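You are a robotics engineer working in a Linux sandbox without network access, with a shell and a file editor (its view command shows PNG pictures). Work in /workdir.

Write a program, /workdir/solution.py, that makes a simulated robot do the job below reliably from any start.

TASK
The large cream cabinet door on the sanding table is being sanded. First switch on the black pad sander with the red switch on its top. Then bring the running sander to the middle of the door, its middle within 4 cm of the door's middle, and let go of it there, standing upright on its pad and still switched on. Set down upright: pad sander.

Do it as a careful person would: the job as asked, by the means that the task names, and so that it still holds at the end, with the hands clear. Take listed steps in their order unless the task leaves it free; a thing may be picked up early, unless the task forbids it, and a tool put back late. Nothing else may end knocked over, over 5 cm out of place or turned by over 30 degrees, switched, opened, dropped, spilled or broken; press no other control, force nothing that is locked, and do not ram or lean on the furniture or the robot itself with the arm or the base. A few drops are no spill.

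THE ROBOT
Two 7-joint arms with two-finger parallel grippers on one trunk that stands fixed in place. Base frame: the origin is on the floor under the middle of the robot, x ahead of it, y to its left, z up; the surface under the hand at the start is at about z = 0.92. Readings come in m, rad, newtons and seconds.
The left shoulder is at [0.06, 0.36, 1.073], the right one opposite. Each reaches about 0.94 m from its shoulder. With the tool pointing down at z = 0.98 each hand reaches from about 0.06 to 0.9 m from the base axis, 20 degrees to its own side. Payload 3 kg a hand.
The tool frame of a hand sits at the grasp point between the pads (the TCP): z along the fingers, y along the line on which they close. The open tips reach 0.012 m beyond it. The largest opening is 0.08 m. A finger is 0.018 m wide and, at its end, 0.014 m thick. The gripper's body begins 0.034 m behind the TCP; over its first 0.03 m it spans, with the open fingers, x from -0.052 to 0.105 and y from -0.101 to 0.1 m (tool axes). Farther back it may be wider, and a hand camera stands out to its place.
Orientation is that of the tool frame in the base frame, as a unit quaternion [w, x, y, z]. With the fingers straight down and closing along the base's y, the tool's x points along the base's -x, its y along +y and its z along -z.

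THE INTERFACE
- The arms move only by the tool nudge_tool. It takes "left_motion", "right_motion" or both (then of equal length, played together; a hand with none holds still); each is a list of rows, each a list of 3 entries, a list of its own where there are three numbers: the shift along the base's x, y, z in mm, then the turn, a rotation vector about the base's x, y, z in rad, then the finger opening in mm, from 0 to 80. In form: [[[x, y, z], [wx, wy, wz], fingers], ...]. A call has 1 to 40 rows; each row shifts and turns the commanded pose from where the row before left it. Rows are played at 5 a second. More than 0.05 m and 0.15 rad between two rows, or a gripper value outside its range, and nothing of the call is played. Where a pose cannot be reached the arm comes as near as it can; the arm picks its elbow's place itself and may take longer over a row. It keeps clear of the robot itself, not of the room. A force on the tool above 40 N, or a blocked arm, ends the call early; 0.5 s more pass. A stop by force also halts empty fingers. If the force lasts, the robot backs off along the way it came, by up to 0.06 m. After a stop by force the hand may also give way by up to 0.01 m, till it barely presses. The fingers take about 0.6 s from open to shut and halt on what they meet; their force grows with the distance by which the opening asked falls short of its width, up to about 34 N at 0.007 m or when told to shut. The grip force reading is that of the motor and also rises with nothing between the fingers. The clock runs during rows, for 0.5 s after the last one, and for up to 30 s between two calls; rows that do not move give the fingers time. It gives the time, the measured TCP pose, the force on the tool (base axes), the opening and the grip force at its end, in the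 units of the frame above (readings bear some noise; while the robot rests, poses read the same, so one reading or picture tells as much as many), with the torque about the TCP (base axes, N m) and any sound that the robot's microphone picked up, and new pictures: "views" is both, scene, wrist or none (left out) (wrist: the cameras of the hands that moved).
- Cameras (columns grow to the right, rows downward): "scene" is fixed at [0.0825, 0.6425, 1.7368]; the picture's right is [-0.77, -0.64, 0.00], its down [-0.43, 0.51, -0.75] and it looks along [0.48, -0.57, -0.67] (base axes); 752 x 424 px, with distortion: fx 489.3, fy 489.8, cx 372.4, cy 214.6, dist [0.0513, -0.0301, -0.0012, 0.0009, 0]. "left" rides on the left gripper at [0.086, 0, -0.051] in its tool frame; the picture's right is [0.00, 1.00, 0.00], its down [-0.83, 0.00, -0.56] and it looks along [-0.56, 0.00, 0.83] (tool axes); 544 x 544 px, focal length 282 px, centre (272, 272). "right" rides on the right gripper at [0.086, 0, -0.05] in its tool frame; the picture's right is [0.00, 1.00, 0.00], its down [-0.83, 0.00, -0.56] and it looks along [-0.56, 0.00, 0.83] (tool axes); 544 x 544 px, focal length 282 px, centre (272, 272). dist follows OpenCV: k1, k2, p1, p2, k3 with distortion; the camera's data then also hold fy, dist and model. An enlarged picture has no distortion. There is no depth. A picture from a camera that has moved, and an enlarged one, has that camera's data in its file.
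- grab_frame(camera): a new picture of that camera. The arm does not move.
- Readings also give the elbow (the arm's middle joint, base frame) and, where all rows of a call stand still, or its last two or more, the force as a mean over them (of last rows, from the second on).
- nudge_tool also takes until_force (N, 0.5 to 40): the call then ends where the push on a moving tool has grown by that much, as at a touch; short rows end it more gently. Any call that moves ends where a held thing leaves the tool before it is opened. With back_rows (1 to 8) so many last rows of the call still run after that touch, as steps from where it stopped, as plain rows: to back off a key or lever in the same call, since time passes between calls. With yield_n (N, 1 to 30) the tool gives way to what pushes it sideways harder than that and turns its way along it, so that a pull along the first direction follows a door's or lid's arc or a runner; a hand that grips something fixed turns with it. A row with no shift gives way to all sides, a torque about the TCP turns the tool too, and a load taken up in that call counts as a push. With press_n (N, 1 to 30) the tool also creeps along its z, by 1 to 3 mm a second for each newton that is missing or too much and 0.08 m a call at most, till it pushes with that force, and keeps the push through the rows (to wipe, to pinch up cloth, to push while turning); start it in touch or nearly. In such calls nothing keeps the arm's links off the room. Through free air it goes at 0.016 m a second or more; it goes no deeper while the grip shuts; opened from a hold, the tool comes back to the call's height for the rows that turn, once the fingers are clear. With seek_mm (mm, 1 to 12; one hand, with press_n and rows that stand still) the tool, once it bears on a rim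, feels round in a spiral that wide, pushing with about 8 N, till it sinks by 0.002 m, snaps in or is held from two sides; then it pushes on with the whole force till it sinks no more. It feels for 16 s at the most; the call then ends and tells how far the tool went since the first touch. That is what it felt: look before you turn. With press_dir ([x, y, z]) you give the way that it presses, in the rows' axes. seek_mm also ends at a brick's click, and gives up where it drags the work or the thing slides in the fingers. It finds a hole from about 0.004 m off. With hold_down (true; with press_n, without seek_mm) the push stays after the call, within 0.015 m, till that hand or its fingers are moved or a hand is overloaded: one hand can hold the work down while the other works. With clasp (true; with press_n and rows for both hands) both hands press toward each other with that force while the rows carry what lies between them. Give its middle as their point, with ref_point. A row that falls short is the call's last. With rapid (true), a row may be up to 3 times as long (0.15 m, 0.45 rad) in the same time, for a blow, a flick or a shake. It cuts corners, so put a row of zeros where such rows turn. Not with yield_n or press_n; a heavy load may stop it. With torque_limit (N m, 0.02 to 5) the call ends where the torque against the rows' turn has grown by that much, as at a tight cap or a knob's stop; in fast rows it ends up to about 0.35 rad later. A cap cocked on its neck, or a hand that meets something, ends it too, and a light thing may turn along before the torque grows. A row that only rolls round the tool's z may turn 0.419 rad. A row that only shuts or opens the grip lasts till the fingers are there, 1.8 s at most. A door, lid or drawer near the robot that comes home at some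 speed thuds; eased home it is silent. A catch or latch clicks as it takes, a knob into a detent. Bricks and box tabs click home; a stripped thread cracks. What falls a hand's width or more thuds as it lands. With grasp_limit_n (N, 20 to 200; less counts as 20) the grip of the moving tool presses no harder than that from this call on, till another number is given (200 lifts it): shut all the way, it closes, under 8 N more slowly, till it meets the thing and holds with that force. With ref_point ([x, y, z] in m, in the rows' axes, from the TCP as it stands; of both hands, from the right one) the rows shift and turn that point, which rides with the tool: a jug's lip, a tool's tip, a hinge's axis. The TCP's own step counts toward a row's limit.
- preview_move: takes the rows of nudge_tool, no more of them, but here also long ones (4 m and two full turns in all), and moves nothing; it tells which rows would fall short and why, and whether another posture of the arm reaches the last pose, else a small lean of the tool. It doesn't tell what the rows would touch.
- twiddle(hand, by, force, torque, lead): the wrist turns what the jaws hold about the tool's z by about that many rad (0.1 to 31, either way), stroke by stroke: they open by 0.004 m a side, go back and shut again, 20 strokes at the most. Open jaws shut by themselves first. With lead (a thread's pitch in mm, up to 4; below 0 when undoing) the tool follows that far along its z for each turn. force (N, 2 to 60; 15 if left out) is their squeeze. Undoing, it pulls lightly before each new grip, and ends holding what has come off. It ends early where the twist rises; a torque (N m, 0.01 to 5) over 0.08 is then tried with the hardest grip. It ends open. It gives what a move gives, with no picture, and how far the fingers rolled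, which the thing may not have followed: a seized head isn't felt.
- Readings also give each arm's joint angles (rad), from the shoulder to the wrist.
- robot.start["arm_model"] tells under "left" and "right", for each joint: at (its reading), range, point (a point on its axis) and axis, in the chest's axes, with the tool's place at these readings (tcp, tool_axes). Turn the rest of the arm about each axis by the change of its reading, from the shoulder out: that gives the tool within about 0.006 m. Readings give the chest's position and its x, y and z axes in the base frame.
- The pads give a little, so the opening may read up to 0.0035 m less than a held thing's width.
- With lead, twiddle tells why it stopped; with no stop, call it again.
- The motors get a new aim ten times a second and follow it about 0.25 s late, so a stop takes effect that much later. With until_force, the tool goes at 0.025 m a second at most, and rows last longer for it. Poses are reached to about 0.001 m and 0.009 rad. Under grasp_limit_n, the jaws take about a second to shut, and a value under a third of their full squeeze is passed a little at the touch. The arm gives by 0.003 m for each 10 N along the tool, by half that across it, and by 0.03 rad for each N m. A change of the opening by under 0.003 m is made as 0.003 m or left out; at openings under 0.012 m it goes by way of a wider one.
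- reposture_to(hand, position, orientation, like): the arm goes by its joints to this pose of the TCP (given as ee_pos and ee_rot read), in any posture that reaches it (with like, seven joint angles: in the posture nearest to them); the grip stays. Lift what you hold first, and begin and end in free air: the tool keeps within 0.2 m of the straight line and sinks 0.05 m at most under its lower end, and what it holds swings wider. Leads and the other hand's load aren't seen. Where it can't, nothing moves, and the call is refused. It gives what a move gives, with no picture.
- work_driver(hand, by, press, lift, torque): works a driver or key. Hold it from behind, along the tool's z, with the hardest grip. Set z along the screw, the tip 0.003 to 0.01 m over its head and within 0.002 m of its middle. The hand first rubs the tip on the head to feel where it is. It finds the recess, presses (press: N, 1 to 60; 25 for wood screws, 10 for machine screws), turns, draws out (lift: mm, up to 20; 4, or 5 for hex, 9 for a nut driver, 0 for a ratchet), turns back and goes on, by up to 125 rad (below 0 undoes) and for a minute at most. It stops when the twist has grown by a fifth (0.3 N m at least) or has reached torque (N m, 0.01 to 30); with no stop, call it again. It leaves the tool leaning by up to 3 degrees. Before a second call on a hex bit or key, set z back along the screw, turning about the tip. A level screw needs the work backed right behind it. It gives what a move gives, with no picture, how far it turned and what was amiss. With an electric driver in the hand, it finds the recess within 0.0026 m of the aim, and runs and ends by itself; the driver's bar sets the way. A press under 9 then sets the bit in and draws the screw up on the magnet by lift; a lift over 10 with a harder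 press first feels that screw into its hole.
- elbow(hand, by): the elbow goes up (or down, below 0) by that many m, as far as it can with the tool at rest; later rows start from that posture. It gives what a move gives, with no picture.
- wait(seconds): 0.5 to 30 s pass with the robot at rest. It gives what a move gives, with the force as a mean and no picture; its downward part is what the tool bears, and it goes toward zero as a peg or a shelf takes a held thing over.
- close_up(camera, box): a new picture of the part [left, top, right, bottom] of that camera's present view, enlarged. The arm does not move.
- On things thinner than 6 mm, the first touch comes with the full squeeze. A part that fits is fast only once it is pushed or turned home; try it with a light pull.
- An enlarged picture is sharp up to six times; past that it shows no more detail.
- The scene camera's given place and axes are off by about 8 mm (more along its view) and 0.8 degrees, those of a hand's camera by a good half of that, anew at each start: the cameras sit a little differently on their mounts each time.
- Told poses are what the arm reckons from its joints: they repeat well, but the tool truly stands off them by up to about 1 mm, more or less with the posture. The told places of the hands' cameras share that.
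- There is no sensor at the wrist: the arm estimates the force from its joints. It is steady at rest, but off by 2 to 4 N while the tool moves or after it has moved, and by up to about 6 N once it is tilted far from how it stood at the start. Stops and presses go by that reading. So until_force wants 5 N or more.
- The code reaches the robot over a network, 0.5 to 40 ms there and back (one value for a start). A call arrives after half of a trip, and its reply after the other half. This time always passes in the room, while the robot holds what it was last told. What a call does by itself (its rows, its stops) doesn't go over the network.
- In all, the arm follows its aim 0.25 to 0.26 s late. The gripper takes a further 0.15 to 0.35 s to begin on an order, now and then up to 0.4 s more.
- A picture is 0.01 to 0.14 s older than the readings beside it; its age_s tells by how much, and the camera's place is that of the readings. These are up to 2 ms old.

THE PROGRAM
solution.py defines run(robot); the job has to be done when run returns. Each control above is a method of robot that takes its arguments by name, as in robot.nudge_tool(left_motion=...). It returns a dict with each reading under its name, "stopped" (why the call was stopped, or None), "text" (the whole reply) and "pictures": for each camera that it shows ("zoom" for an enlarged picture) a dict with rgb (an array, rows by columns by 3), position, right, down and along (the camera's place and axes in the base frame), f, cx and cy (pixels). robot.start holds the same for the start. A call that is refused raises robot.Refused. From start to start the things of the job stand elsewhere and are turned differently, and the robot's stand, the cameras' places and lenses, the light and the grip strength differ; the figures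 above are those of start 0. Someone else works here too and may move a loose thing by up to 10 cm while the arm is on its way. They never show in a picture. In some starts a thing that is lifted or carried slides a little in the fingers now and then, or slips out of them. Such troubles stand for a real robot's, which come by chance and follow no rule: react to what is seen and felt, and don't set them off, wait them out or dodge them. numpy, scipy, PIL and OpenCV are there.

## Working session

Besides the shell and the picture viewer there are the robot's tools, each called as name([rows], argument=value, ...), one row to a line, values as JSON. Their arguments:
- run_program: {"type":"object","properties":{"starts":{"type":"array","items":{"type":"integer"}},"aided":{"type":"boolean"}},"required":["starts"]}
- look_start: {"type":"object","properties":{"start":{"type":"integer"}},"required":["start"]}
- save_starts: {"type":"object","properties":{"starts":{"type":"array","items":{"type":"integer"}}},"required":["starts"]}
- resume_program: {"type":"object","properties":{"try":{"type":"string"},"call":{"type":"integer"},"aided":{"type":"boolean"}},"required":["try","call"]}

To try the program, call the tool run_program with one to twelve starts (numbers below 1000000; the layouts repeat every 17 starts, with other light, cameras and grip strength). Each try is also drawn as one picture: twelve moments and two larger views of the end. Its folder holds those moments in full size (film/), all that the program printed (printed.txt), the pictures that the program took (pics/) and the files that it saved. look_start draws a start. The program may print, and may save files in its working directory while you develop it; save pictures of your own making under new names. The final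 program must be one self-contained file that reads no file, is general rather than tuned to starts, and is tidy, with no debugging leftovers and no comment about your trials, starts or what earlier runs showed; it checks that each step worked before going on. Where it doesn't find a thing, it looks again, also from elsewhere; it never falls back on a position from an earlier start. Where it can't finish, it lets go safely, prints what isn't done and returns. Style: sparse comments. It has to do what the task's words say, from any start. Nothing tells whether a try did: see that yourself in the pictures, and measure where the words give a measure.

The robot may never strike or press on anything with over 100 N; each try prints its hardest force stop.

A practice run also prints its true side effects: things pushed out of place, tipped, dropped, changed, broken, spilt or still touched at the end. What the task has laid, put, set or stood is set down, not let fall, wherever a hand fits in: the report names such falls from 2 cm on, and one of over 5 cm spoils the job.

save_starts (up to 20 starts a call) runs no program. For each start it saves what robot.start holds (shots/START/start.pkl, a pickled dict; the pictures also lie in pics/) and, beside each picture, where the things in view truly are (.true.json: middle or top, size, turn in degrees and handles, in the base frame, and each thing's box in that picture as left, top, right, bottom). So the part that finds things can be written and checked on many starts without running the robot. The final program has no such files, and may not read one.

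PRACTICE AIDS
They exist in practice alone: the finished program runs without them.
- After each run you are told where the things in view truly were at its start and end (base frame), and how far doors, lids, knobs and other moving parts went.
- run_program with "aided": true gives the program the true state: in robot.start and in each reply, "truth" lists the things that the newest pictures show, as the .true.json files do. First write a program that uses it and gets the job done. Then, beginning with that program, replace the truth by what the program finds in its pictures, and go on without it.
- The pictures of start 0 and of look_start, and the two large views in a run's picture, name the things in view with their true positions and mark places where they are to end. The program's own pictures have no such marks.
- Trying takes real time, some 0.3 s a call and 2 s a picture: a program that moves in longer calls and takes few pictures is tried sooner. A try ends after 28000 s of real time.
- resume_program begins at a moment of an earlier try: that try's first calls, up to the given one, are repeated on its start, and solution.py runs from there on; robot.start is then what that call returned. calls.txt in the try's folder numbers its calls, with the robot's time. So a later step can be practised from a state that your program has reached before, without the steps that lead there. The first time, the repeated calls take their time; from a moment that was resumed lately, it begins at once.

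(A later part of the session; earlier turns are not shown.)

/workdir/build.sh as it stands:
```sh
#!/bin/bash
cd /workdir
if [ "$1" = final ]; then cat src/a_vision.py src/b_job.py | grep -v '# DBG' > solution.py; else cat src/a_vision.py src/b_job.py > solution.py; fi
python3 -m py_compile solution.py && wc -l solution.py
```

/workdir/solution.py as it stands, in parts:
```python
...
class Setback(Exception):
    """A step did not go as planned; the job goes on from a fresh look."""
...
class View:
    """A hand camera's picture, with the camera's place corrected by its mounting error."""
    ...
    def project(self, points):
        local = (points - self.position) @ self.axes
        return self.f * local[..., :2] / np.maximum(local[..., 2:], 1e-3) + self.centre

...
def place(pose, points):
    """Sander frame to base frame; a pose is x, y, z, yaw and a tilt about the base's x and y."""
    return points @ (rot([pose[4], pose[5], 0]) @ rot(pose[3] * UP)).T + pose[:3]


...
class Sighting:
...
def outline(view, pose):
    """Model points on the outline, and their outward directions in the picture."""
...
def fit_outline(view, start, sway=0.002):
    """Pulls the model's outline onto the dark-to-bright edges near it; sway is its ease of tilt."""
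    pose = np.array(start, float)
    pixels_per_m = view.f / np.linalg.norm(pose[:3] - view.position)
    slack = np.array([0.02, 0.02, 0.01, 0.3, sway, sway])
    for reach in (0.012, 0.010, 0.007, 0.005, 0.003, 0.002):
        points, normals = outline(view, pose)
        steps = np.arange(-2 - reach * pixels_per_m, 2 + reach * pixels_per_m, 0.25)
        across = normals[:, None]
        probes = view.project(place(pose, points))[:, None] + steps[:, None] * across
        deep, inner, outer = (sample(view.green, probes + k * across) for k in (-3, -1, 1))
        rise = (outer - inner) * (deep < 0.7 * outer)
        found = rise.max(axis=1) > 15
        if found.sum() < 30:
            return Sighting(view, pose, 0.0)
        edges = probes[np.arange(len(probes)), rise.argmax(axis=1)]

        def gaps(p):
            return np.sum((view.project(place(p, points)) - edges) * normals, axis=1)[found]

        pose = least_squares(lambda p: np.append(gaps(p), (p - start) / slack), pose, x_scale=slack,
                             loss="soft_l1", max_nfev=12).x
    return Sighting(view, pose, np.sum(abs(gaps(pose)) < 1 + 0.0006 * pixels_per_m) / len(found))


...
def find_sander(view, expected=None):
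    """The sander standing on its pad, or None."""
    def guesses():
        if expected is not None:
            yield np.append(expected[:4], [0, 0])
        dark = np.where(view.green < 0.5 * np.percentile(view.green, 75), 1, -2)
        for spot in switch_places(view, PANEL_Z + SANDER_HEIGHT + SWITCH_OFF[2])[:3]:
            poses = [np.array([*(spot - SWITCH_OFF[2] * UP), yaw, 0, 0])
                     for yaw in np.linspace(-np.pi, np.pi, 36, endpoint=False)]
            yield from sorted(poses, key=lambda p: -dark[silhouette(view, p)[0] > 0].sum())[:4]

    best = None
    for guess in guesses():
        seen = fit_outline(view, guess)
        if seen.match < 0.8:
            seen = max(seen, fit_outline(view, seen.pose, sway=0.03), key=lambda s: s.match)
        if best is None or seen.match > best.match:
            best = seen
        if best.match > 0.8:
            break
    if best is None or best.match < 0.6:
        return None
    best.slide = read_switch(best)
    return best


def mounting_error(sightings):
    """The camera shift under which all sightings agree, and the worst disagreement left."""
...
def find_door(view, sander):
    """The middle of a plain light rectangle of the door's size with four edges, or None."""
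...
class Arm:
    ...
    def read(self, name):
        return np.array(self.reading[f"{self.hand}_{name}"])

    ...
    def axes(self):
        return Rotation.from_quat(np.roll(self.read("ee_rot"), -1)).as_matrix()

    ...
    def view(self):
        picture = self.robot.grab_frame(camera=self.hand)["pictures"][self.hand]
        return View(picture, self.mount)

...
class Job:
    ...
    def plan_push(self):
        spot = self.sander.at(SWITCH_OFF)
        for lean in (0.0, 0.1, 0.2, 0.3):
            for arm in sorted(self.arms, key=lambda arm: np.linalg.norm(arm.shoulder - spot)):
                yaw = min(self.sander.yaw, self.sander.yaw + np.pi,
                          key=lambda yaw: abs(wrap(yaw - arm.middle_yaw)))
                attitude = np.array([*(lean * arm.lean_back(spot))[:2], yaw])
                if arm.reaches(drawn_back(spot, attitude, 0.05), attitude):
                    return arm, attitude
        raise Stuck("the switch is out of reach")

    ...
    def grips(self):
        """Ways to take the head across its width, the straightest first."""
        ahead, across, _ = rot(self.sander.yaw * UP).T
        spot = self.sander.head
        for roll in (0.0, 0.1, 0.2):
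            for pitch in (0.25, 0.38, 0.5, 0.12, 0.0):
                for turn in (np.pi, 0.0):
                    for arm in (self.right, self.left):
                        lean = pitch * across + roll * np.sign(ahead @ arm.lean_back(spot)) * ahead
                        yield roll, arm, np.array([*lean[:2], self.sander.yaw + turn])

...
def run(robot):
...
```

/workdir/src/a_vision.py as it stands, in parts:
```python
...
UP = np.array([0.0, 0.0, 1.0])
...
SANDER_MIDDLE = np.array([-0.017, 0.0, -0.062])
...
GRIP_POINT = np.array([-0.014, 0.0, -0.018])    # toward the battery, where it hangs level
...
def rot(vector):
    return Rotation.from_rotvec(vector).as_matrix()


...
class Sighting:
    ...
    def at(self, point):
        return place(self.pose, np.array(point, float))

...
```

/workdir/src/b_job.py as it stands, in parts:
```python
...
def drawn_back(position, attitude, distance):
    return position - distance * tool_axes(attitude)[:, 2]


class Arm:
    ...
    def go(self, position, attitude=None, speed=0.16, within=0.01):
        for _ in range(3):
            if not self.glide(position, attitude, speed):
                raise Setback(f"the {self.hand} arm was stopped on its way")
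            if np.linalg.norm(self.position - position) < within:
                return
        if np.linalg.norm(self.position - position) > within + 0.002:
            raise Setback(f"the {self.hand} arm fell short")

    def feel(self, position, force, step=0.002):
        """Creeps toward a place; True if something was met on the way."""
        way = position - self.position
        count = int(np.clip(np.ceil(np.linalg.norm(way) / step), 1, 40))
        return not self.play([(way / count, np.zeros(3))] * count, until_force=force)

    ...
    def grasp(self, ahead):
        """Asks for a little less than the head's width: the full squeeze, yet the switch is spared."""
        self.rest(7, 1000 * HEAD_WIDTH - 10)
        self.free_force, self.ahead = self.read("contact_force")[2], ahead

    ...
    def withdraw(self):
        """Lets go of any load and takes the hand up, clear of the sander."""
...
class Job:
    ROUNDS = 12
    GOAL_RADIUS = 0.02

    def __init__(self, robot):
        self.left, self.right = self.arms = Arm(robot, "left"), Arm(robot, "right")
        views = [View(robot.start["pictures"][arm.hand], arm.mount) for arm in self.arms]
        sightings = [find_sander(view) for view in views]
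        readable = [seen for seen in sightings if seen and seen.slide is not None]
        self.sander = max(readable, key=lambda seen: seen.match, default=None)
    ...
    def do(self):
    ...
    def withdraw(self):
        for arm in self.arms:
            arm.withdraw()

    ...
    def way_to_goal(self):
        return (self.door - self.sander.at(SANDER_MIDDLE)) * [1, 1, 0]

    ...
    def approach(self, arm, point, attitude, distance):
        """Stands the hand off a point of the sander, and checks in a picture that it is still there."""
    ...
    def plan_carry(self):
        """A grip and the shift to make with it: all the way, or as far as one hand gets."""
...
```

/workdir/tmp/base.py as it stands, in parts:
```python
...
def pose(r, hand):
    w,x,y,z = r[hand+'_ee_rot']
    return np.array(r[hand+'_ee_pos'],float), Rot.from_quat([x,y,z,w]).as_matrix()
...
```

```bash
cd /workdir; cat > tmp/ov.py <<'E'
import sys, json, numpy as np, cv2
sys.path.insert(0,'/workdir')
import solution as S
from solution import *
from PIL import Image
def load(p):
    d=json.load(open(p[:-4]+'.json')); d['rgb']=np.array(Image.open(p).convert('RGB')); return d
def draw(v,pose,col,im):
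    pts,_=outline(v,pose)
    for q in v.project(place(pose,pts)): cv2.circle(im,tuple(np.round(q).astype(int)),0,col,-1)
if __name__=='__main__':
    out=[]
    for p,exp,m in (('runs/015_start309/pics/009_left.png',[0.6206,0.1783,1.0544,-1.564,0,0],[0,0,0]),('runs/015_start300/pics/009_left.png',[0.6147,0.0388,1.0623,-1.575,0,0],[0,0,0])):
        v=View(load(p),np.array(m)); im=v.rgb.copy()
        a=fit_outline(v,np.array(exp)); b=fit_outline(v,a.pose); c=fit_outline(v,a.pose,sway=0.03)
        for s in(a,b,c): print((1000*s.head).round(1),np.degrees(s.pose[3:]).round(1),round(s.match,2))
        draw(v,np.array(exp),(255,0,0),im); draw(v,a.pose,(0,255,0),im)
        out.append(im)
    Image.fromarray(np.hstack(out)).resize((1632,816)).save('tmp/m.png')
E
python3 tmp/ov.py
```

```text
[ 618.6  181.9 1053.9] [-91.7  -1.6   0. ] 0.71
[ 618.7  182.2 1053.6] [-92.1  -2.    0.1] 0.72
[ 615.5  183.  1053.7] [-93.7  -4.   -6.9] 0.71
[ 618.9   43.5 1062.8] [-91.8  -0.6   0.9] 0.75
[ 616.1   44.1 1062.6] [-93.3  -2.3  -5.8] 0.74
[ 615.9   44.3 1062.6] [-93.6  -2.8  -6.2] 0.75
```

View /workdir/tmp/m.png

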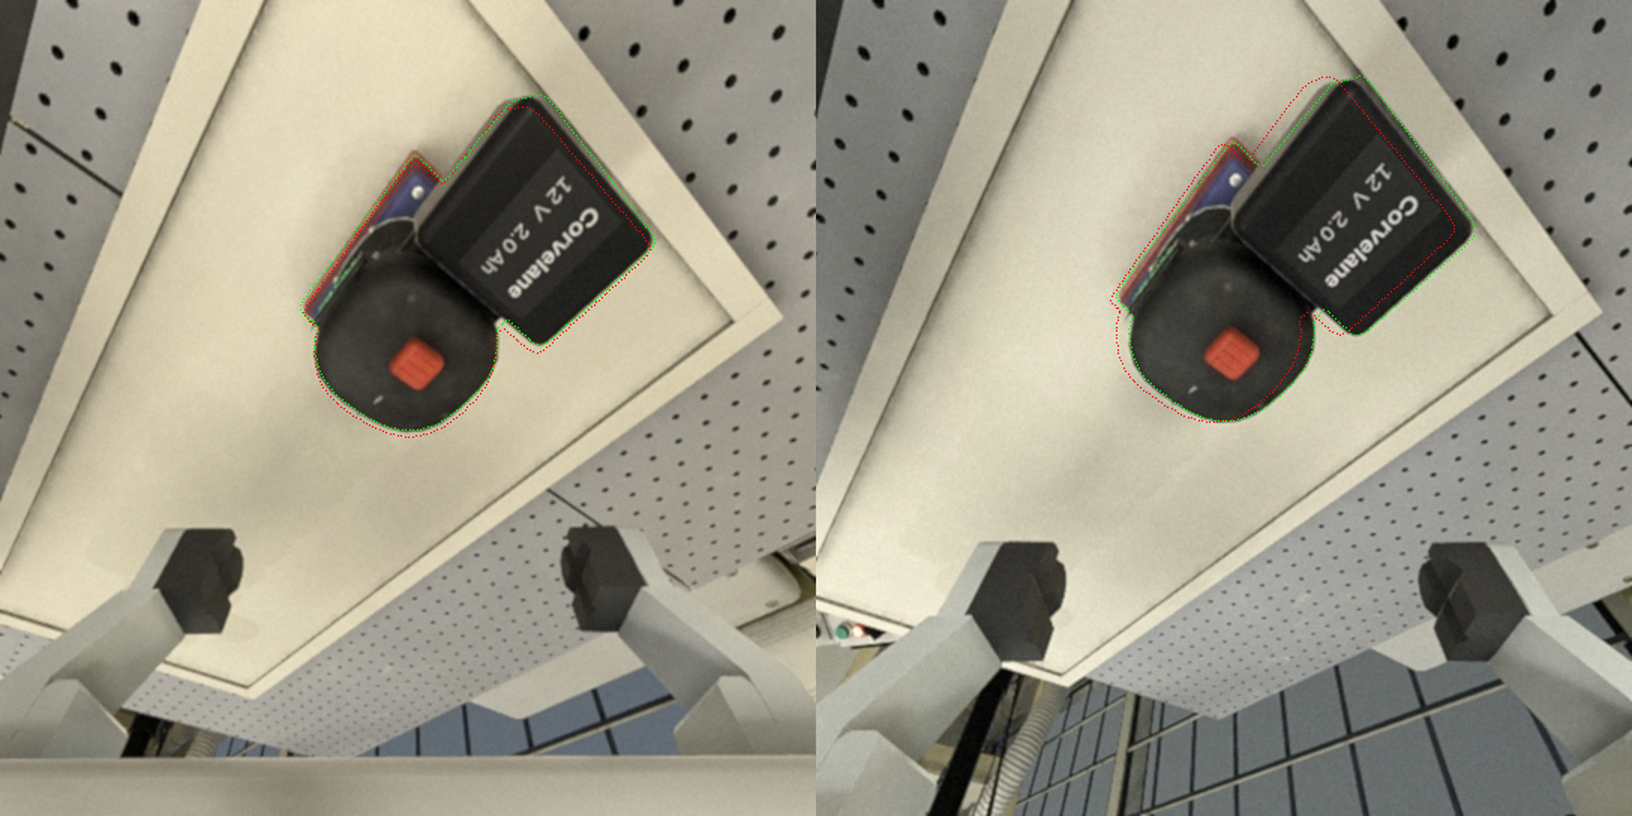

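```bash
cd /workdir; cat > tmp/calreg.py <<'E'
import sys, json, re, glob, pickle, numpy as np, importlib.util
from PIL import Image
from multiprocessing import Pool
def mod(path):
    sp=importlib.util.spec_from_file_location('m'+str(abs(hash(path))),path); m=importlib.util.module_from_spec(sp); sys.modules[sp.name]=m; sp.loader.exec_module(m); return m
S=mod(sys.argv[1])
def load(p):
    d=json.load(open(p[:-4]+'.json')); d['rgb']=np.array(Image.open(p).convert('RGB')); return d
num=lambda s:np.array([float(x) for x in re.findall(r'-?\d+\.?\d*(?:e[-+]\d+)?',s)])
def truth(start):
    for f in glob.glob(f'/workdir/shots/{start%17}/pics/*.true.json'):
        t=json.load(open(f)); t=t if isinstance(t,list) else t.get('things',t)
        for e in (t if isinstance(t,list) else t.values()):
            if e.get('name')=='pad sander': return np.array([e['middle'][0],e['middle'][1]-0.017,1.059])
def one(run):
    pics=[p for p in sorted(glob.glob(run+'/pics/*.png')) if not p.split('/')[-1].startswith('000')]
    T=truth(int(run.split('start')[1])); i=0; out=[]; recent=[]; pend=None
    for line in open(run+'/log.txt'):
        w=line.split()
        if w[0]=='grip': break
        if w[0] in('look','survey','carried'):
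            p=pics[i]; i+=1; recent.append(p)
            if pend is not None and w[0]=='look':
                s=S.find_sander(S.View(load(p),pend[0]),pend[1]); out[-1]+=[*(1000*(s.head-T)),np.degrees(s.yaw)+90,s.match]; pend=None
        if w[0]=='survey' and pend is not None: out.pop(); pend=None
        if w[0]=='mount':
            exp=np.array([*(T+[0.006,-0.006,0]),-1.57,0,0]); ss=[]
            for p in recent[-4:]:
                s=S.find_sander(S.View(load(p),np.zeros(3)),exp); exp=s.pose; ss.append(s)
            e,m=S.mounting_error(ss); pose=ss[-1].pose.copy(); pose[:3]+=ss[-1].view.axes@e
            pend=(e,pose); out.append([1000*m,min(s.match for s in ss),max(abs(np.degrees(s.yaw)+90) for s in ss)])
    return out
if __name__=='__main__':
    runs=sorted(glob.glob('/workdir/runs/009_*')+glob.glob('/workdir/runs/015_*')+sum((glob.glob('/workdir/runs/'+a+'_*') for a in sys.argv[2:]),[]))
    with Pool(4) as P: R=np.array([r for o in P.map(one,runs) for r in o if len(r)==8])
    np.set_printoptions(precision=2,suppress=True,linewidth=150)
    print(len(R),'cols: misfit minmatch yawmax | ex ey ez yaw match'); print('mean',R.mean(0)); print('std ',R.std(0)); print('min ',R.min(0)); print('max ',R.max(0))
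E
head -c 400 shots/0/pics/000_right.true.json; echo; nproc
cp solution.py tmp/v0.py
python3 - <<'E'
s=open('/workdir/solution.py').read()
a=s.replace('''            seen = max(seen, fit_outline(view, seen.pose, sway=0.03), key=lambda s: s.match)
''','''            tilted = fit_outline(view, seen.pose, sway=0.03)
            seen = tilted if tilted.match > seen.match + 0.12 else seen
''')
open('/workdir/tmp/v1.py','w').write(a)
open('/workdir/tmp/v2.py','w').write(a.replace('loss="soft_l1"','loss="soft_l1" if reach > 0.006 else "cauchy"'))
E
for v in 0 1 2; do OMP_NUM_THREADS=1 python3 tmp/calreg.py tmp/v$v.py; done
```

```text
{"time_s": 0.0, "things": [{"name": "sander switch", "centre": [0.548, 0.186, 1.062], "handles": [[0.548, 0.186, 1.066]], "moves": "slides", "axis": [0.0, -1.0, 0.0], "now": 0.0, "shut_open": [0.0, 0.01], "box": [430, 247, 443, 256]}, {"name": "pad sander", "centre": [0.548, 0.196, 0.997], "size": [0.144, 0.08, 0.123], "yaw": -90.0, "tilt": 0, "foot_top_z": [0.936, 1.059], "box": [372, 201, 477, 2
2multiprocessing.pool.RemoteTraceback: 
"""
Traceback (most recent call last):
  File "/workdir/tmp/calreg.py", line 17, in one
    T=truth(int(run.split('start')[1])); i=0; out=[]; recent=[]; pend=None
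  File "/workdir/tmp/calreg.py", line 14, in truth
    if e.get('name')=='pad sander': return np.array([e['middle'][0],e['middle'][1]-0.017,1.059])
                                                     ~^^^^^^^^^^
KeyError: 'middle'
"""

The above exception was the direct cause of the following exception:

Traceback (most recent call last):
  File "/workdir/tmp/calreg.py", line 35, in <module>
    with Pool(4) as P: R=np.array([r for o in P.map(one,runs) for r in o if len(r)==8])
                                              ~~~~~^^^^^^^^^^
KeyError: 'middle'
multiprocessing.pool.RemoteTraceback: 
"""
Traceback (most recent call last):
  File "/workdir/tmp/calreg.py", line 17, in one
    T=truth(int(run.split('start')[1])); i=0; out=[]; recent=[]; pend=None
  File "/workdir/tmp/calreg.py", line 14, in truth
    if e.get('name')=='pad sander': return np.array([e['middle'][0],e['middle'][1]-0.017,1.059])
                                                     ~^^^^^^^^^^
KeyError: 'middle'
"""

The above exception was the direct cause of the following exception:

Traceback (most recent call last):
  File "/workdir/tmp/calreg.py", line 35, in <module>
    with Pool(4) as P: R=np.array([r for o in P.map(one,runs) for r in o if len(r)==8])
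                                              ~~~~~^^^^^^^^^^
KeyError: 'middle'
multiprocessing.pool.RemoteTraceback: 
"""
Traceback (most recent call last):
  File "/workdir/tmp/calreg.py", line 17, in one
    T=truth(int(run.split('start')[1])); i=0; out=[]; recent=[]; pend=None
  File "/workdir/tmp/calreg.py", line 14, in truth
    if e.get('name')=='pad sander': return np.array([e['middle'][0],e['middle'][1]-0.017,1.059])
                                                     ~^^^^^^^^^^
KeyError: 'middle'
"""

The above exception was the direct cause of the following exception:

Traceback (most recent call last):
  File "/workdir/tmp/calreg.py", line 35, in <module>
    with Pool(4) as P: R=np.array([r for o in P.map(one,runs) for r in o if len(r)==8])
                                              ~~~~~^^^^^^^^^^
KeyError: 'middle'
```

```bash
cd /workdir; sed -i "s/e\['middle'\]/e['centre']/g; s/Pool(4)/Pool(2)/" tmp/calreg.py; for v in 0 1 2; do OMP_NUM_THREADS=1 python3 tmp/calreg.py tmp/v$v.py 2>&1 | tail -6; done
```

```text
42 cols: misfit minmatch yawmax | ex ey ez yaw match
mean [ 0.66  0.89  0.59 -0.06 -0.55  1.65 -0.3   0.9 ]
std  [0.42 0.04 0.53 0.57 1.94 1.14 0.31 0.06]
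min  [ 0.23  0.79  0.13 -1.54 -4.35 -0.36 -0.77  0.72]
max  [2.9  0.95 3.61 1.55 2.05 3.89 0.37 0.96]
42 cols: misfit minmatch yawmax | ex ey ez yaw match
mean [ 0.62  0.89  0.55 -0.06 -0.5   1.66 -0.28  0.9 ]
std  [0.24 0.04 0.3  0.56 1.94 1.12 0.34 0.06]
min  [ 0.23  0.77  0.13 -1.54 -4.35 -0.36 -0.77  0.69]
max  [1.32 0.95 1.8  1.43 2.05 3.89 0.8  0.96]
42 cols: misfit minmatch yawmax | ex ey ez yaw match
mean [ 0.66  0.9   0.51  0.07 -0.63  1.88 -0.2   0.91]
std  [0.37 0.03 0.4  0.55 2.04 1.09 0.28 0.05]
min  [ 0.14  0.81  0.17 -1.33 -4.16 -0.12 -0.66  0.73]
max  [2.01 0.94 2.8  1.32 2.01 4.75 0.44 0.97]
```

```bash
cd /workdir; python3 - <<'E'
p='src/a_vision.py'; s=open(p).read()
s=s.replace('''            seen = max(seen, fit_outline(view, seen.pose, sway=0.03), key=lambda s: s.match)
''','''            tilted = fit_outline(view, seen.pose, sway=0.03)
            seen = tilted if tilted.match > seen.match + 0.12 else seen
''')
open(p,'w').write(s)
E
cat > tmp/harness.py <<'E'
def run(robot):
    global print; import builtins, os; log = open("log.txt", "w"); print = lambda *a: (builtins.print(*a, file=log, flush=True), str(a[0]).startswith(" ") or builtins.print(*a))
    pre = Job(robot)
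    key = min(SCEN, key=lambda k: np.linalg.norm(np.array(k) - pre.door[:2]))
    dx, dy, dyaw = SCEN[key]
    print("scenario", dx, dy, dyaw)
    pre.door = pre.sander.at(SANDER_MIDDLE) + [dx, dy, 0]
    arm, attitude, shift = pre.plan_carry()
    print("harness", arm.hand, attitude.round(2), shift.round(3))
    attitude = pre.approach(arm, GRIP_POINT, attitude, 0.07)
    grip = drawn_back(pre.sander.at(GRIP_POINT), attitude, 0.012 * np.hypot(*attitude[:2]))
    arm.go(drawn_back(grip, attitude, 0.04), attitude, speed=0.05, within=0.001)
    arm.feel(grip, 7, step=0.003)
    arm.grasp(ahead=np.zeros(3))
    p = arm.position + 0.016 * UP
    arm.go(p, attitude, speed=0.02)
    turn = rot(np.radians(dyaw) * UP)
    attitude = np.array([*(turn @ [*attitude[:2], 0])[:2], attitude[2] + np.radians(dyaw)])
    arm.go(p + [dx, dy, 0], attitude, speed=0.05)
    arm.withdraw()
    for a in pre.arms[::(1 if arm is pre.left else -1)]:
        a.go(np.array(robot.start[a.hand + "_ee_pos"]), np.zeros(3))
    reading = robot.wait(seconds=0.5)
    job = Job(robot)
    for a in job.arms:
        a.reading = reading
    print("  ---- job")
    try:
        job.do()
        print(f"Done: {1000 * np.linalg.norm(job.way_to_goal()):.0f} mm")
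    except (Stuck, robot.Refused) as reason:
        job.withdraw()
        print(f"Not done: ({reason}).")
E
cat > tmp/mkh.sh <<'E'
cd /workdir; cat src/a_vision.py src/b_job.py | sed '/^def run(robot)/,$d' > solution.py; echo "SCEN = $1" >> solution.py; cat tmp/harness.py >> solution.py
E
bash tmp/mkh.sh '{(0.773,-0.05):(0.08,0,0),(0.578,-0.05):(-0.1,0,0),(0.65,-0.26):(0,0.1,0),(0.714,-0.15):(0.05,-0.07,30),(0.53,-0.05):(0.06,0.05,-30),(0.757,-0.15):(0.09,0.0,0)}'; python3 -m py_compile solution.py
```

```text
(no output)
```

run_program(starts=[303,306,311,304,307,301])

```text
start 303: the program ran to its end; ended at 285 s after 150 calls; force stops 0; side effects: none; picture: runs/016_start303/film.png
truly, at the start (base frame, m): sander switch middle [0.743, 0.186, 1.062], slid to 0.0 (shut 0.0, open 0.01); pad sander middle [0.743, 0.196, 0.997], turned -90.0 degrees; large cabinet door middle [0.773, -0.05, 0.93], turned -90.0 degrees; sander battery middle [0.743, 0.244, 1.05], turned -90.0 degrees
truly, at the end (base frame, m): sander switch middle [0.76, -0.07, 1.062], slid to 0.01 (shut 0.0, open 0.01); pad sander middle [0.768, -0.051, 0.997], turned -112.0 degrees; large cabinet door middle [0.773, -0.05, 0.93], turned -90.0 degrees; sander battery middle [0.786, -0.007, 1.05], turned -112.0 degrees
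truly, parts that move: sander switch slides from 0 (shut) to 10 (open) mm: 0 at the start, 0 to 10 on the way, 10 at the end
scenario 0.08 0 0
harness left [ 0.    0.   -1.56] [0.052 0.    0.   ]
Looking again: the sander has moved.
Looking again: the left arm was stopped on its way.
Looking again: the left arm was stopped on its way.
Looking again: the right arm was stopped on its way.
Looking again: the sander has slipped in the fingers.
Done: 3 mm

start 306: the program ran to its end; ended at 162 s after 89 calls; force stops 0; side effects: none; picture: runs/016_start306/film.png
truly, at the start (base frame, m): sander switch middle [0.548, 0.186, 1.062], slid to 0.0 (shut 0.0, open 0.01); pad sander middle [0.548, 0.196, 0.997], turned -90.0 degrees; large cabinet door middle [0.578, -0.05, 0.93], turned -90.0 degrees; sander battery middle [0.548, 0.244, 1.05], turned -90.0 degrees
truly, at the end (base frame, m): sander switch middle [0.563, -0.063, 1.062], slid to 0.01 (shut 0.0, open 0.01); pad sander middle [0.564, -0.043, 0.997], turned -94.0 degrees; large cabinet door middle [0.578, -0.05, 0.93], turned -90.0 degrees; sander battery middle [0.567, 0.005, 1.05], turned -94.0 degrees
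truly, parts that move: sander switch slides from 0 (shut) to 10 (open) mm: 0 at the start, 0 to 10 on the way, 10 at the end
scenario -0.1 0 0
harness right [ 0.25 -0.    1.56] [-0.1  0.   0. ]
Looking again: the sander has moved.
Done: 9 mm

start 311: the program ran to its end; ended at 159 s after 91 calls; force stops 0; side effects: none; picture: runs/016_start311/film.png
truly, at the start (base frame, m): sander switch middle [0.62, -0.024, 1.062], slid to 0.0 (shut 0.0, open 0.01); pad sander middle [0.62, -0.014, 0.997], turned -90.0 degrees; large cabinet door middle [0.65, -0.26, 0.93], turned -90.0 degrees; sander battery middle [0.62, 0.034, 1.05], turned -90.0 degrees
truly, at the end (base frame, m): sander switch middle [0.645, -0.275, 1.062], slid to 0.01 (shut 0.0, open 0.01); pad sander middle [0.645, -0.255, 0.997], turned -90.0 degrees; large cabinet door middle [0.65, -0.26, 0.93], turned -90.0 degrees; sander battery middle [0.645, -0.207, 1.05], turned -90.0 degrees
truly, parts that move: sander switch slides from 0 (shut) to 10 (open) mm: 0 at the start, 0 to 10 on the way, 10 at the end
scenario 0 0.1 0
harness right [ 0.25 -0.    1.57] [0.  0.1 0. ]
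Looking again: the sander has moved.
Done: 2 mm

start 304: the program ran to its end; ended at 162 s after 85 calls; force stops 0; side effects: none; picture: runs/016_start304/film.png
truly, at the start (base frame, m): sander switch middle [0.684, 0.086, 1.062], slid to 0.0 (shut 0.0, open 0.01); pad sander middle [0.684, 0.096, 0.997], turned -90.0 degrees; large cabinet door middle [0.714, -0.15, 0.93], turned -90.0 degrees
truly, at the end (base frame, m): sander switch middle [0.733, -0.163, 1.062], slid to 0.01 (shut 0.0, open 0.01); pad sander middle [0.723, -0.145, 0.997], turned -61.0 degrees; large cabinet door middle [0.714, -0.15, 0.93], turned -90.0 degrees; sander battery middle [0.7, -0.103, 1.05], turned -61.0 degrees
truly, parts that move: sander switch slides from 0 (shut) to 10 (open) mm: 0 at the start, 0 to 10 on the way, 10 at the end
scenario 0.05 -0.07 30
harness right [ 0.25 -0.    1.56] [ 0.05 -0.07  0.  ]
Looking again: the sander has moved.
Done: 13 mm

start 307: the program ran to its end; ended at 163 s after 91 calls; force stops 0; side effects: none; picture: runs/016_start307/film.png
truly, at the start (base frame, m): sander switch middle [0.5, 0.186, 1.062], slid to 0.0 (shut 0.0, open 0.01); pad sander middle [0.5, 0.196, 0.997], turned -90.0 degrees; large cabinet door middle [0.53, -0.05, 0.93], turned -90.0 degrees; sander battery middle [0.5, 0.244, 1.05], turned -90.0 degrees
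truly, at the end (base frame, m): sander switch middle [0.521, -0.061, 1.062], slid to 0.01 (shut 0.0, open 0.01); pad sander middle [0.531, -0.044, 0.997], turned -120.0 degrees; large cabinet door middle [0.53, -0.05, 0.93], turned -90.0 degrees; sander battery middle [0.556, -0.002, 1.05], turned -120.0 degrees
truly, parts that move: sander switch slides from 0 (shut) to 10 (open) mm: 0 at the start, 0 to 10 on the way, 10 at the end
scenario 0.06 0.05 -30
harness right [ 0.25 -0.    1.57] [0.06 0.05 0.  ]
Looking again: the sander has moved.
Done: 8 mm

start 301: the program ran to its end; ended at 107 s after 55 calls; force stops 0; side effects: none; picture: runs/016_start301/film.png
truly, at the start (base frame, m): sander switch middle [0.727, 0.086, 1.062], slid to 0.0 (shut 0.0, open 0.01); pad sander middle [0.727, 0.096, 0.997], turned -90.0 degrees; large cabinet door middle [0.757, -0.15, 0.93], turned -90.0 degrees; sander battery middle [0.727, 0.144, 1.05], turned -90.0 degrees
truly, at the end (base frame, m): sander switch middle [0.818, 0.046, 1.062], slid to 0.01 (shut 0.0, open 0.01); pad sander middle [0.819, 0.066, 0.997], turned -93.0 degrees; large cabinet door middle [0.757, -0.15, 0.93], turned -90.0 degrees
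truly, parts that move: sander switch slides from 0 (shut) to 10 (open) mm: 0 at the start, 0 to 10 on the way, 10 at the end
scenario 0.09 0.0 0
harness left [ 0.   -0.1  -1.56] [0.058 0.    0.   ]
Looking again: the sander has moved.
Not done: (the sander or the door's middle is out of reach).
```

```bash
cd /workdir; sed -n '/---- job/,$p' runs/016_start303/log.txt | grep -v -E "^      door" | cut -c1-130; echo; sed -n '/grip\|down/p;/---- job/,$p' runs/016_start301/log.txt | cut -c1-130
```

```text
  ---- job
   look left 58.5 [ 821.6  174.2 1070.5] [-90.   -0.1   0.2] m 0.94 slide 0.1
Looking again: the sander has moved.
   survey right 66.0 [ 825.1  180.8 1052.6] [-89.3   0.    0. ] m 0.93 slide -0.5
   look left 75.1 [ 819.   175.1 1070.3] [-90.3  -0.1   0.2] m 0.94 slide -0.1
   look left 77.4 [ 820.3  181.3 1071.3] [-90.4  -0.4   0.1] m 0.96 slide -0.0
   look left 80.4 [ 819.6  180.5 1071.2] [-90.3  -0.3   0.3] m 0.84 slide -0.4
   look left 83.1 [ 820.4  182.9 1071.4] [-90.4  -0.   -0.1] m 0.90 slide -0.1
      mount [ 1.9 -3.6 10.2] 0.3
   look left 84.4 [ 824.6  180.  1061.8] [-90.5  -0.    0.5] m 0.94 slide -0.2
      stop: 92.1 row 15 (left hand): the force on the tool changed by as muc [-0.6  0.3  2.2] 0.0
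      touch [0.8247 0.1868 1.0806] -0.2
      pushed [0.8253 0.1904 1.0766] [-1.1  3.8  1.7]
   survey right 110.2 [ 825.2  178.2 1052.2] [-89.4   0.    0. ] m 0.93 slide 9.9
   carry left [ 0.   -0.2  -1.56] [-0.046 -0.194 -0.   ]
   look left 119.8 [ 824.7  176.2 1061.6] [-90.6  -0.1  -0. ] m 0.81 slide 9.7
   look left 121.0 [ 825.3  176.9 1061.5] [-90.5   0.2   0.2] m 0.95 slide 9.7
      grip [0.8241 0.1903 1.0461] 0.0739 41.1
      carried [0.8245 0.1904 1.058 ] 10.3 0.0722
      stop: 132.7 row 5 (left hand): the held thing left the tool; the comman [-1.1  1.9  0.1] 0.0624
Looking again: the left arm was stopped on its way.
      down 1.8 [0.8107 0.1404 1.0636] 0.0624
   survey right 145.5 [ 825.7  147.7 1052.1] [-97.5   0.    0. ] m 0.96 slide 10.1
   carry left [-0.03 -0.2  -1.7 ] [-0.048 -0.171 -0.   ]
   look left 155.3 [ 825.6  144.4 1060.7] [-97.9   0.3   0.4] m 0.72 slide 9.0
   look left 157.6 [ 825.3  144.4 1060.4] [-98.    0.4   0.2] m 0.86 slide 8.9
      grip [0.8276 0.1576 1.0448] 0.0739 41.0
      carried [0.8282 0.1578 1.0565] 10.2 0.0722
      stop: 170.2 row 8 (left hand): the held thing left the tool; the comman [-1.8  0.1 -0.4] 0.0591
Looking again: the left arm was stopped on its way.
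      down 1.4 [0.8051 0.0885 1.0618] 0.0624
   survey right 183.4 [ 812.9   79.9 1052.2] [-98.7   0.    0. ] m 0.94 slide 9.7
   carry right [ 0.46 -0.27  1.42] [-0.047 -0.149 -0.   ]
   look right 188.3 [ 815.1   81.2 1057.5] [-98.9  -0.4   0.5] m 0.90 slide 10.2
   look right 190.8 [ 815.8   80.1 1057.9] [-99.    0.    0.7] m 0.94 slide 9.9
   look right 193.8 [ 813.8   82.2 1057.6] [-98.8  -0.6   0. ] m 0.85 slide 10.5
   look right 196.5 [ 811.4   81.7 1056.8] [-100.    -0.4   -0.9] m 0.86 slide 10.3
      mount [-1.7 -0.6 -3.7] 0.5
   look right 198.1 [ 811.8   78.9 1059.1] [-99.4  -0.4  -0.7] m 0.91 slide None
      stop: 203.2 row 14 (right hand): the force on the tool changed by as mu [-2.3  0.3 -0.6] 0.0801
      grip [0.8125 0.0885 1.0477] 0.0742 40.9
      carried [0.8124 0.0889 1.0601] 8.0 0.0722
      stop: 210.1 row 5 (right hand): the held thing left the tool; the comma [-2.2  0.7  1.6] 0.0619
Looking again: the right arm was stopped on its way.
      down -1.8 [0.7937 0.0364 1.0652] 0.0619
   survey right 219.3 [ 805.7   44.1 1055. ] [-109.4    0.    -0. ] m 0.97 slide 9.4
   carry right [ 0.44 -0.26  1.23] [-0.043 -0.114 -0.   ]
   look right 225.0 [ 806.9   44.5 1058.4] [-110.2   -0.4   -0.5] m 0.91 slide 10.1
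   look right 226.3 [ 806.7   44.3 1058.1] [-110.4   -0.4   -0.6] m 0.88 slide None
      grip [0.8099 0.0533 1.0451] 0.0728 41.1
      stop: 235.9 row 1 (right hand): the held thing left the tool; the comma [-1.   0.3  0.1] 0.0622
      carried [0.8108 0.0534 1.0625] -0.1 0.0622
Looking again: the sander has slipped in the fingers.
      down -0.3 [0.8108 0.0534 1.0625] 0.0619
   survey right 245.0 [ 804.    30.  1055.6] [-110.9    0.    -0. ] m 0.96 slide 9.6
   carry right [ 0.47 -0.18  1.21] [-0.042 -0.097 -0.   ]
   look right 250.5 [ 805.2   30.  1058.6] [-112.1   -0.3   -0.8] m 0.90 slide 9.3
   look right 251.8 [ 805.    30.6 1058.8] [-111.8   -0.3   -0.6] m 0.87 slide None
      grip [0.8095 0.0415 1.0459] 0.072 40.9
      carried [0.8097 0.0412 1.0592] 9.8 0.072
      carried [ 0.7769 -0.0269  1.0591] 7.9 0.0722
      stop: 268.6 row 11 (right hand): the force on the tool changed by as mu [-1.  -0.1 -8.5] 0.0722
      down -1.5 [ 0.7658 -0.0541  1.0458] 0.072
   survey right 284.5 [ 759.6  -70.4 1057.5] [-112.1   -0.    -0. ] m 0.91 slide 9.3
Done: 3 mm

      down 0.9 [0.8155 0.0926 1.0572] 0.0725
  ---- job
   look left 57.2 [ 821.3   49.3 1060.5] [-92.2   0.5   0.4] m 0.91 slide 0.2
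Looking again: the sander has moved.
   survey right 64.4 [ 825.8   50.2 1057.7] [-92.7  -0.   -0. ] m 0.93 slide -0.8
      door [ 0.76   -0.1553  0.941 ] (90, 0.97, [0.84, 0.82, 0.85, 0.81])
   look left 73.5 [ 820.2   48.8 1061.7] [-92.1   0.3   0.7] m 0.95 slide 0.0
   look left 76.0 [ 819.6   49.2 1064. ] [-92.6   0.2   0.8] m 0.92 slide -0.0
   look left 79.1 [ 816.4   48.7 1062.4] [-92.3   0.1   0.4] m 0.85 slide -0.1
   look left 81.7 [ 814.    48.3 1059.3] [-92.3   0.   -0.1] m 0.81 slide -1.1
      mount [ 3.2 -2.6 -2.3] 1.6
   look left 83.0 [ 816.2   54.4 1062.5] [-92.4   0.3  -0.1] m 0.93 slide 0.1
      stop: 90.2 row 14 (left hand): the force on the tool changed by as muc [-2.5  0.8  2.4] 0.0
      touch [0.8171 0.0607 1.0824] 0.8
      pushed [0.8173 0.0641 1.0784] [-2.4  4.1  0.3]
   survey right 106.8 [ 826.1   47.2 1057.4] [-92.4  -0.   -0. ] m 0.97 slide 9.4
      door [ 0.76   -0.1531  0.941 ] (90, 0.96, [0.85, 0.78, 0.85, 0.8])
Not done: (the sander or the door's middle is out of reach).
```

View /workdir/runs/016_start303/film.png

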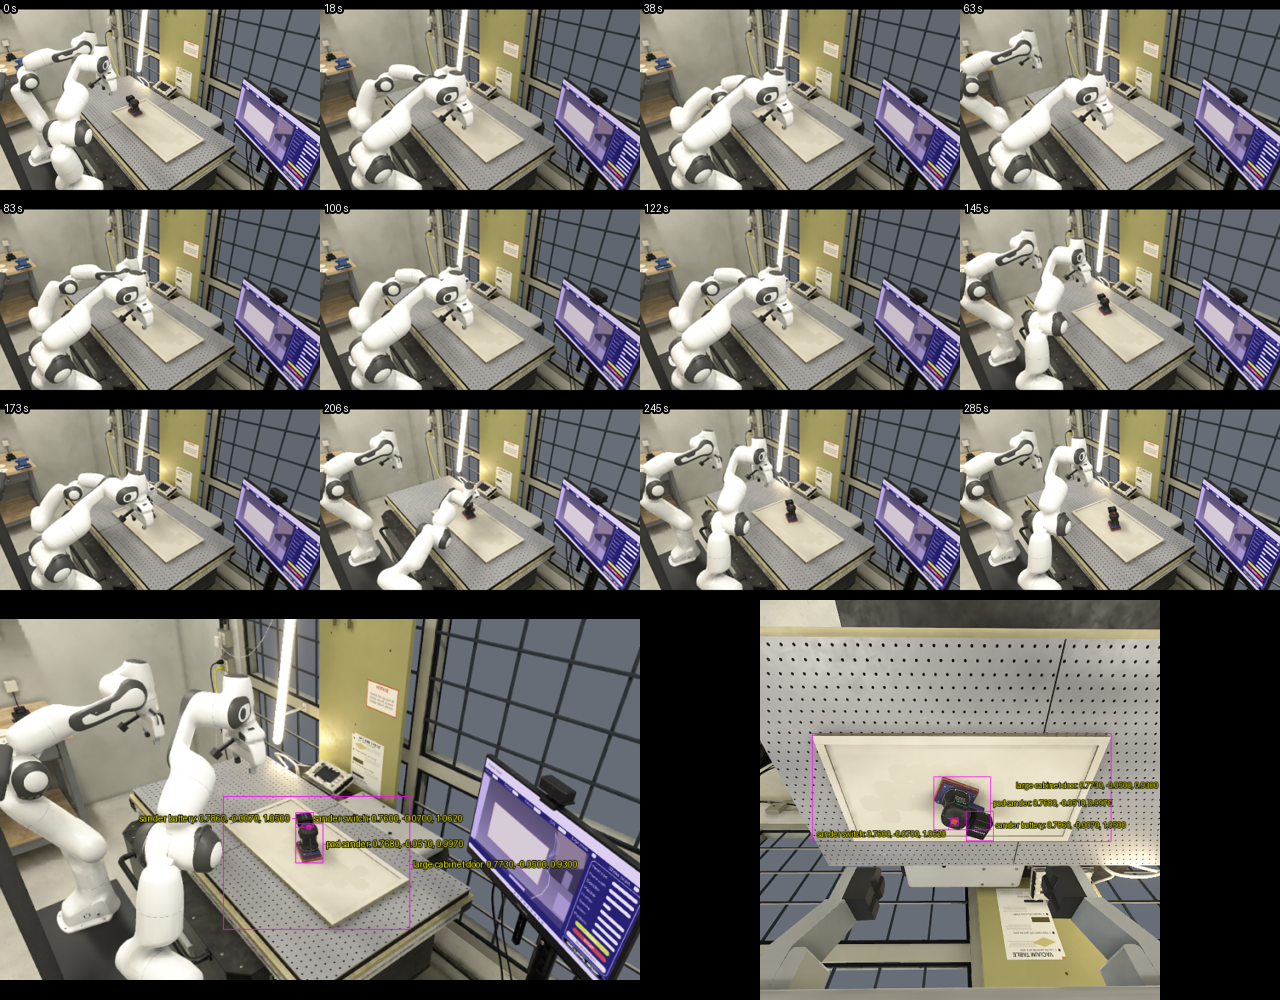

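```bash
cd /workdir; ./build.sh final >/dev/null; cat > tmp/reachmap.py <<'E'
import sys, json, glob, pickle, numpy as np, importlib.util
sp=importlib.util.spec_from_file_location('m',sys.argv[1]); S=importlib.util.module_from_spec(sp); sys.modules['m']=S; sp.loader.exec_module(S)
class R: pass
rng=np.random.default_rng(0); tot=bad=0; rolls={}
for L in range(17):
    r=R(); r.start=pickle.load(open(f'shots/{L}/start.pkl','rb'))
    th={e['name']:e for e in json.load(open(f'shots/{L}/pics/000_right.true.json'))['things']}
    door=np.array(th['large cabinet door']['centre']); s0=door+[-0.03,0.246-0.017,0]; s0[2]=1.059
    j=S.Job.__new__(S.Job); j.left,j.right=j.arms=S.Arm(r,'left'),S.Arm(r,'right'); j.door=door; fails=[]
    if door[0]<0.7: tot+=24; continue
    for a in np.linspace(0,2*np.pi,12,endpoint=False):
      for d in (0.06,0.1):
        p=s0+d*np.array([np.cos(a),np.sin(a),0])+[0.005,0,0]
        j.sander=S.Sighting(None,np.array([*p,-1.57,0,0]),1,0); tot+=1
        try:
            j.plan_push(); worst=0
            for k in range(5):
                arm,att,sh=j.plan_carry(); j.sander.pose[:3]+=sh; worst=max(worst,round(abs(att[1]),1))
                if np.linalg.norm(j.way_to_goal())<0.005: break
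            rolls[worst]=rolls.get(worst,0)+1
        except S.Stuck as e: bad+=1; fails.append((p[:2].round(2).tolist(),str(e)[4:10]))
    print(L,door,fails)
print(bad,tot,rolls)
E
python3 tmp/reachmap.py solution.py; sed 's/for roll in (0.0, 0.1, 0.2):/for roll in (0.0, 0.1, 0.2, 0.3):/; s/for lean in (0.0, 0.1, 0.2, 0.3):/for lean in (0.0, 0.1, 0.2, 0.3, 0.4):/' solution.py > tmp/v3.py; python3 tmp/reachmap.py tmp/v3.py
```

```text
4 [ 0.75  -0.119  0.93 ] []
9 [ 0.7   -0.029  0.93 ] []
10 [ 0.7  -0.05  0.93] []
12 [ 0.757 -0.15   0.93 ] [([0.83, 0.08], 'sander')]
14 [ 0.773 -0.05   0.93 ] []
15 [ 0.714 -0.15   0.93 ] []
16 [ 0.714 -0.15   0.93 ] []
1 408 {np.float64(0.1): 17, np.float64(0.2): 15, 0: 135}
4 [ 0.75  -0.119  0.93 ] []
9 [ 0.7   -0.029  0.93 ] []
10 [ 0.7  -0.05  0.93] []
12 [ 0.757 -0.15   0.93 ] []
14 [ 0.773 -0.05   0.93 ] []
15 [ 0.714 -0.15   0.93 ] []
16 [ 0.714 -0.15   0.93 ] []
0 408 {np.float64(0.1): 17, np.float64(0.2): 15, 0: 135, np.float64(0.3): 1}
```

```bash
cd /workdir; python3 - <<'E'
p='src/b_job.py'; s=open(p).read()
s=s.replace('for roll in (0.0, 0.1, 0.2):','for roll in (0.0, 0.1, 0.2, 0.3):').replace('for lean in (0.0, 0.1, 0.2, 0.3):','for lean in (0.0, 0.1, 0.2, 0.3, 0.4):')
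s=s.replace('ROUNDS = 12','ROUNDS = 20')
s=s.replace('''raise Setback(f"the {self.hand} arm was stopped on its way")''','''raise Setback(self.reading["stopped"].split(";")[0])''')
open(p,'w').write(s)
E
./build.sh; cat runs/0{09,10,15,16}_*/log.txt | grep -E "door \[" | grep -oP '\(\d+, \K[0-9.]+' | sort -n | uniq -c | tr '\n' ';'
cat > tmp/stress.py <<'E'
import sys, json, re, glob, numpy as np, cv2, importlib.util
from PIL import Image
from multiprocessing import Pool
cv2.setNumThreads(1)
sp=importlib.util.spec_from_file_location('m',sys.argv[1]); S=importlib.util.module_from_spec(sp); sys.modules['m']=S; sp.loader.exec_module(S)
level=float(sys.argv[2])
def load(p):
    d=json.load(open(p[:-4]+'.json')); d['rgb']=np.array(Image.open(p).convert('RGB')); return d
num=lambda s:np.array([float(x) for x in re.findall(r'-?\d+\.?\d*(?:e[-+]\d+)?',s)])
items=[]
for run in sorted(sum((glob.glob(f'/workdir/runs/{a}_*') for a in ('009','015','016')),[])):
    pics=[p for p in sorted(glob.glob(run+'/pics/*.png')) if not p.split('/')[-1].startswith('000')]
    L=int(run.split('start')[1])%17
    door=[np.array(e['centre']) for e in json.load(open(f'/workdir/shots/{L}/pics/000_right.true.json'))['things'] if e['name']=='large cabinet door'][0]
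    i=0
    for line in open(run+'/log.txt'):
        w=line.split()
        if w[0] in('look','survey','carried'):
            i+=1
            if w[0]=='survey' and w[3]!='None': items.append((pics[i-1],door,num(line)[1:4]/1000,float(w[-1])))
def one(k):
    p,door,head,slide=items[k]; rng=np.random.default_rng(k); d=load(p); im=d['rgb'].astype(np.float32)
    g=np.exp(level*rng.uniform(-0.35,0.25)); cast=np.exp(level*rng.uniform(-0.08,0.08,3)); b=level*rng.uniform(0.01,0.9); n=level*rng.uniform(0,4)
    if level: im=cv2.GaussianBlur(im,(0,0),b)*g*cast+rng.normal(0,n,im.shape)
    d['rgb']=np.clip(im,0,255).astype(np.uint8); v=S.View(d,np.zeros(3)); s=S.find_sander(v); m=S.find_door(v,s)
    r=[np.nan if m is None else 1000*np.linalg.norm((m-door)[:2]), np.nan if s is None else 1000*np.linalg.norm((s.head-head)[:2]), np.nan if s is None or s.slide is None else 1000*s.slide-slide]
    if not(r[0]<25 and r[1]<15 and abs(r[2])<1.5): print(p[14:],np.round(r,1),'gain %.2f blur %.2f noise %.1f'%(g,b,n),flush=True)
    return r
with Pool(2) as P: R=np.array(P.map(one,range(len(items))))
print(len(R),'missing',np.isnan(R).sum(0),'max',np.nanmax(abs(R),0).round(1),'mean',np.nanmean(abs(R),0).round(1))
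E
time OMP_NUM_THREADS=1 python3 tmp/stress.py solution.py 1
```

```text
723 solution.py
      1 0.86;      1 0.87;      5 0.88;      4 0.89;     10 0.9;     12 0.91;      8 0.92;      7 0.93;      6 0.94;      5 0.95;      6 0.96;     16 0.97;     14 0.98;      2 0.99;80 missing [0 0 0] max [17.1 12.7  0.6] mean [7.2 2.3 0.2]
real	1m11.770s
user	2m15.245s
sys	0m1.205s
```

```bash
cd /workdir; OMP_NUM_THREADS=1 python3 tmp/stress.py solution.py 2 | tail -25; cat > tmp/plain.py <<'E'
import sys,glob; sys.path.insert(0,'/workdir'); sys.path.insert(0,'/workdir/tmp')
import solution as S, numpy as np
from ov import load
from PIL import Image
out=[]
orig=S.plain_and_bright
def spy(g):
    m=orig(g); out.append(np.hstack([np.clip(g,0,255),255*m])); return m
S.plain_and_bright=spy
for run in ('015_start303','009_start207'):
    p=sorted(glob.glob(f'runs/{run}/pics/*right.png'))[-1]; v=S.View(load(p),np.zeros(3)); s=S.find_sander(v); print(S.find_door(v,s),S.dbg)
Image.fromarray(np.vstack(out).astype(np.uint8)).resize((1080,1080)).save('tmp/m.png')
E
python3 tmp/plain.py
```

```text
009_start200/pics/029_right.png [ nan  1.6 -0.2] gain 1.07 blur 1.47 noise 7.3
009_start201/pics/029_right.png [nan 0.2 0.2] gain 0.68 blur 1.09 noise 5.8
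009_start203/pics/066_right.png [nan 2.4 0.3] gain 0.58 blur 0.28 noise 7.4
009_start201/pics/090_right.png [ 7.9 20.9  0.2] gain 1.54 blur 1.10 noise 3.0
009_start202/pics/086_right.png [nan 2.8 0.1] gain 1.05 blur 0.55 noise 7.0
009_start202/pics/132_right.png [ nan  2.2 -0.5] gain 1.41 blur 1.29 noise 7.3
009_start210/pics/085_right.png [nan 3.2 0. ] gain 0.66 blur 1.41 noise 6.9
009_start207/pics/030_right.png [ nan  0.2 -0.2] gain 0.77 blur 0.84 noise 7.9
009_start207/pics/067_right.png [nan 6.  0.2] gain 1.14 blur 1.18 noise 6.8
009_start211/pics/066_right.png [nan 6.4 0.3] gain 0.60 blur 1.24 noise 7.8
015_start300/pics/072_right.png [nan 3.5 0.1] gain 0.50 blur 0.88 noise 6.3
015_start303/pics/029_right.png [nan 0.8 0.3] gain 0.91 blur 1.05 noise 6.3
015_start305/pics/029_right.png [ nan  0.7 -0.3] gain 0.58 blur 0.31 noise 6.9
015_start309/pics/015_right.png [nan 0.8 0.1] gain 1.04 blur 1.00 noise 7.7
015_start305/pics/072_right.png [ nan 10.4  0.1] gain 0.99 blur 0.93 noise 6.2
015_start309/pics/045_right.png [ nan  0.5 -0.1] gain 0.50 blur 0.21 noise 5.3
015_start307/pics/029_right.png [ nan  0.6 -0. ] gain 0.79 blur 1.18 noise 6.9
016_start303/pics/040_right.png [nan 0.5 0.5] gain 0.78 blur 0.79 noise 8.0
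016_start303/pics/116_right.png [ nan  1.1 -0.3] gain 1.54 blur 1.55 noise 0.7
016_start303/pics/141_right.png [nan 6.1 0.5] gain 0.53 blur 1.70 noise 4.8
016_start307/pics/071_right.png [nan 1.1 0.3] gain 0.64 blur 1.68 noise 6.0
80 missing [20  0  0] max [16.3 20.9  1.3] mean [7.4 2.8 0.2]
[ 0.768  -0.0527  0.941 ] (90, 0.88, [0.86, 0.8, 0.89, 0.85])
[ 0.652  -0.0356  0.941 ] (90, 0.9, [0.8, 0.79, 0.85, 0.77])
```

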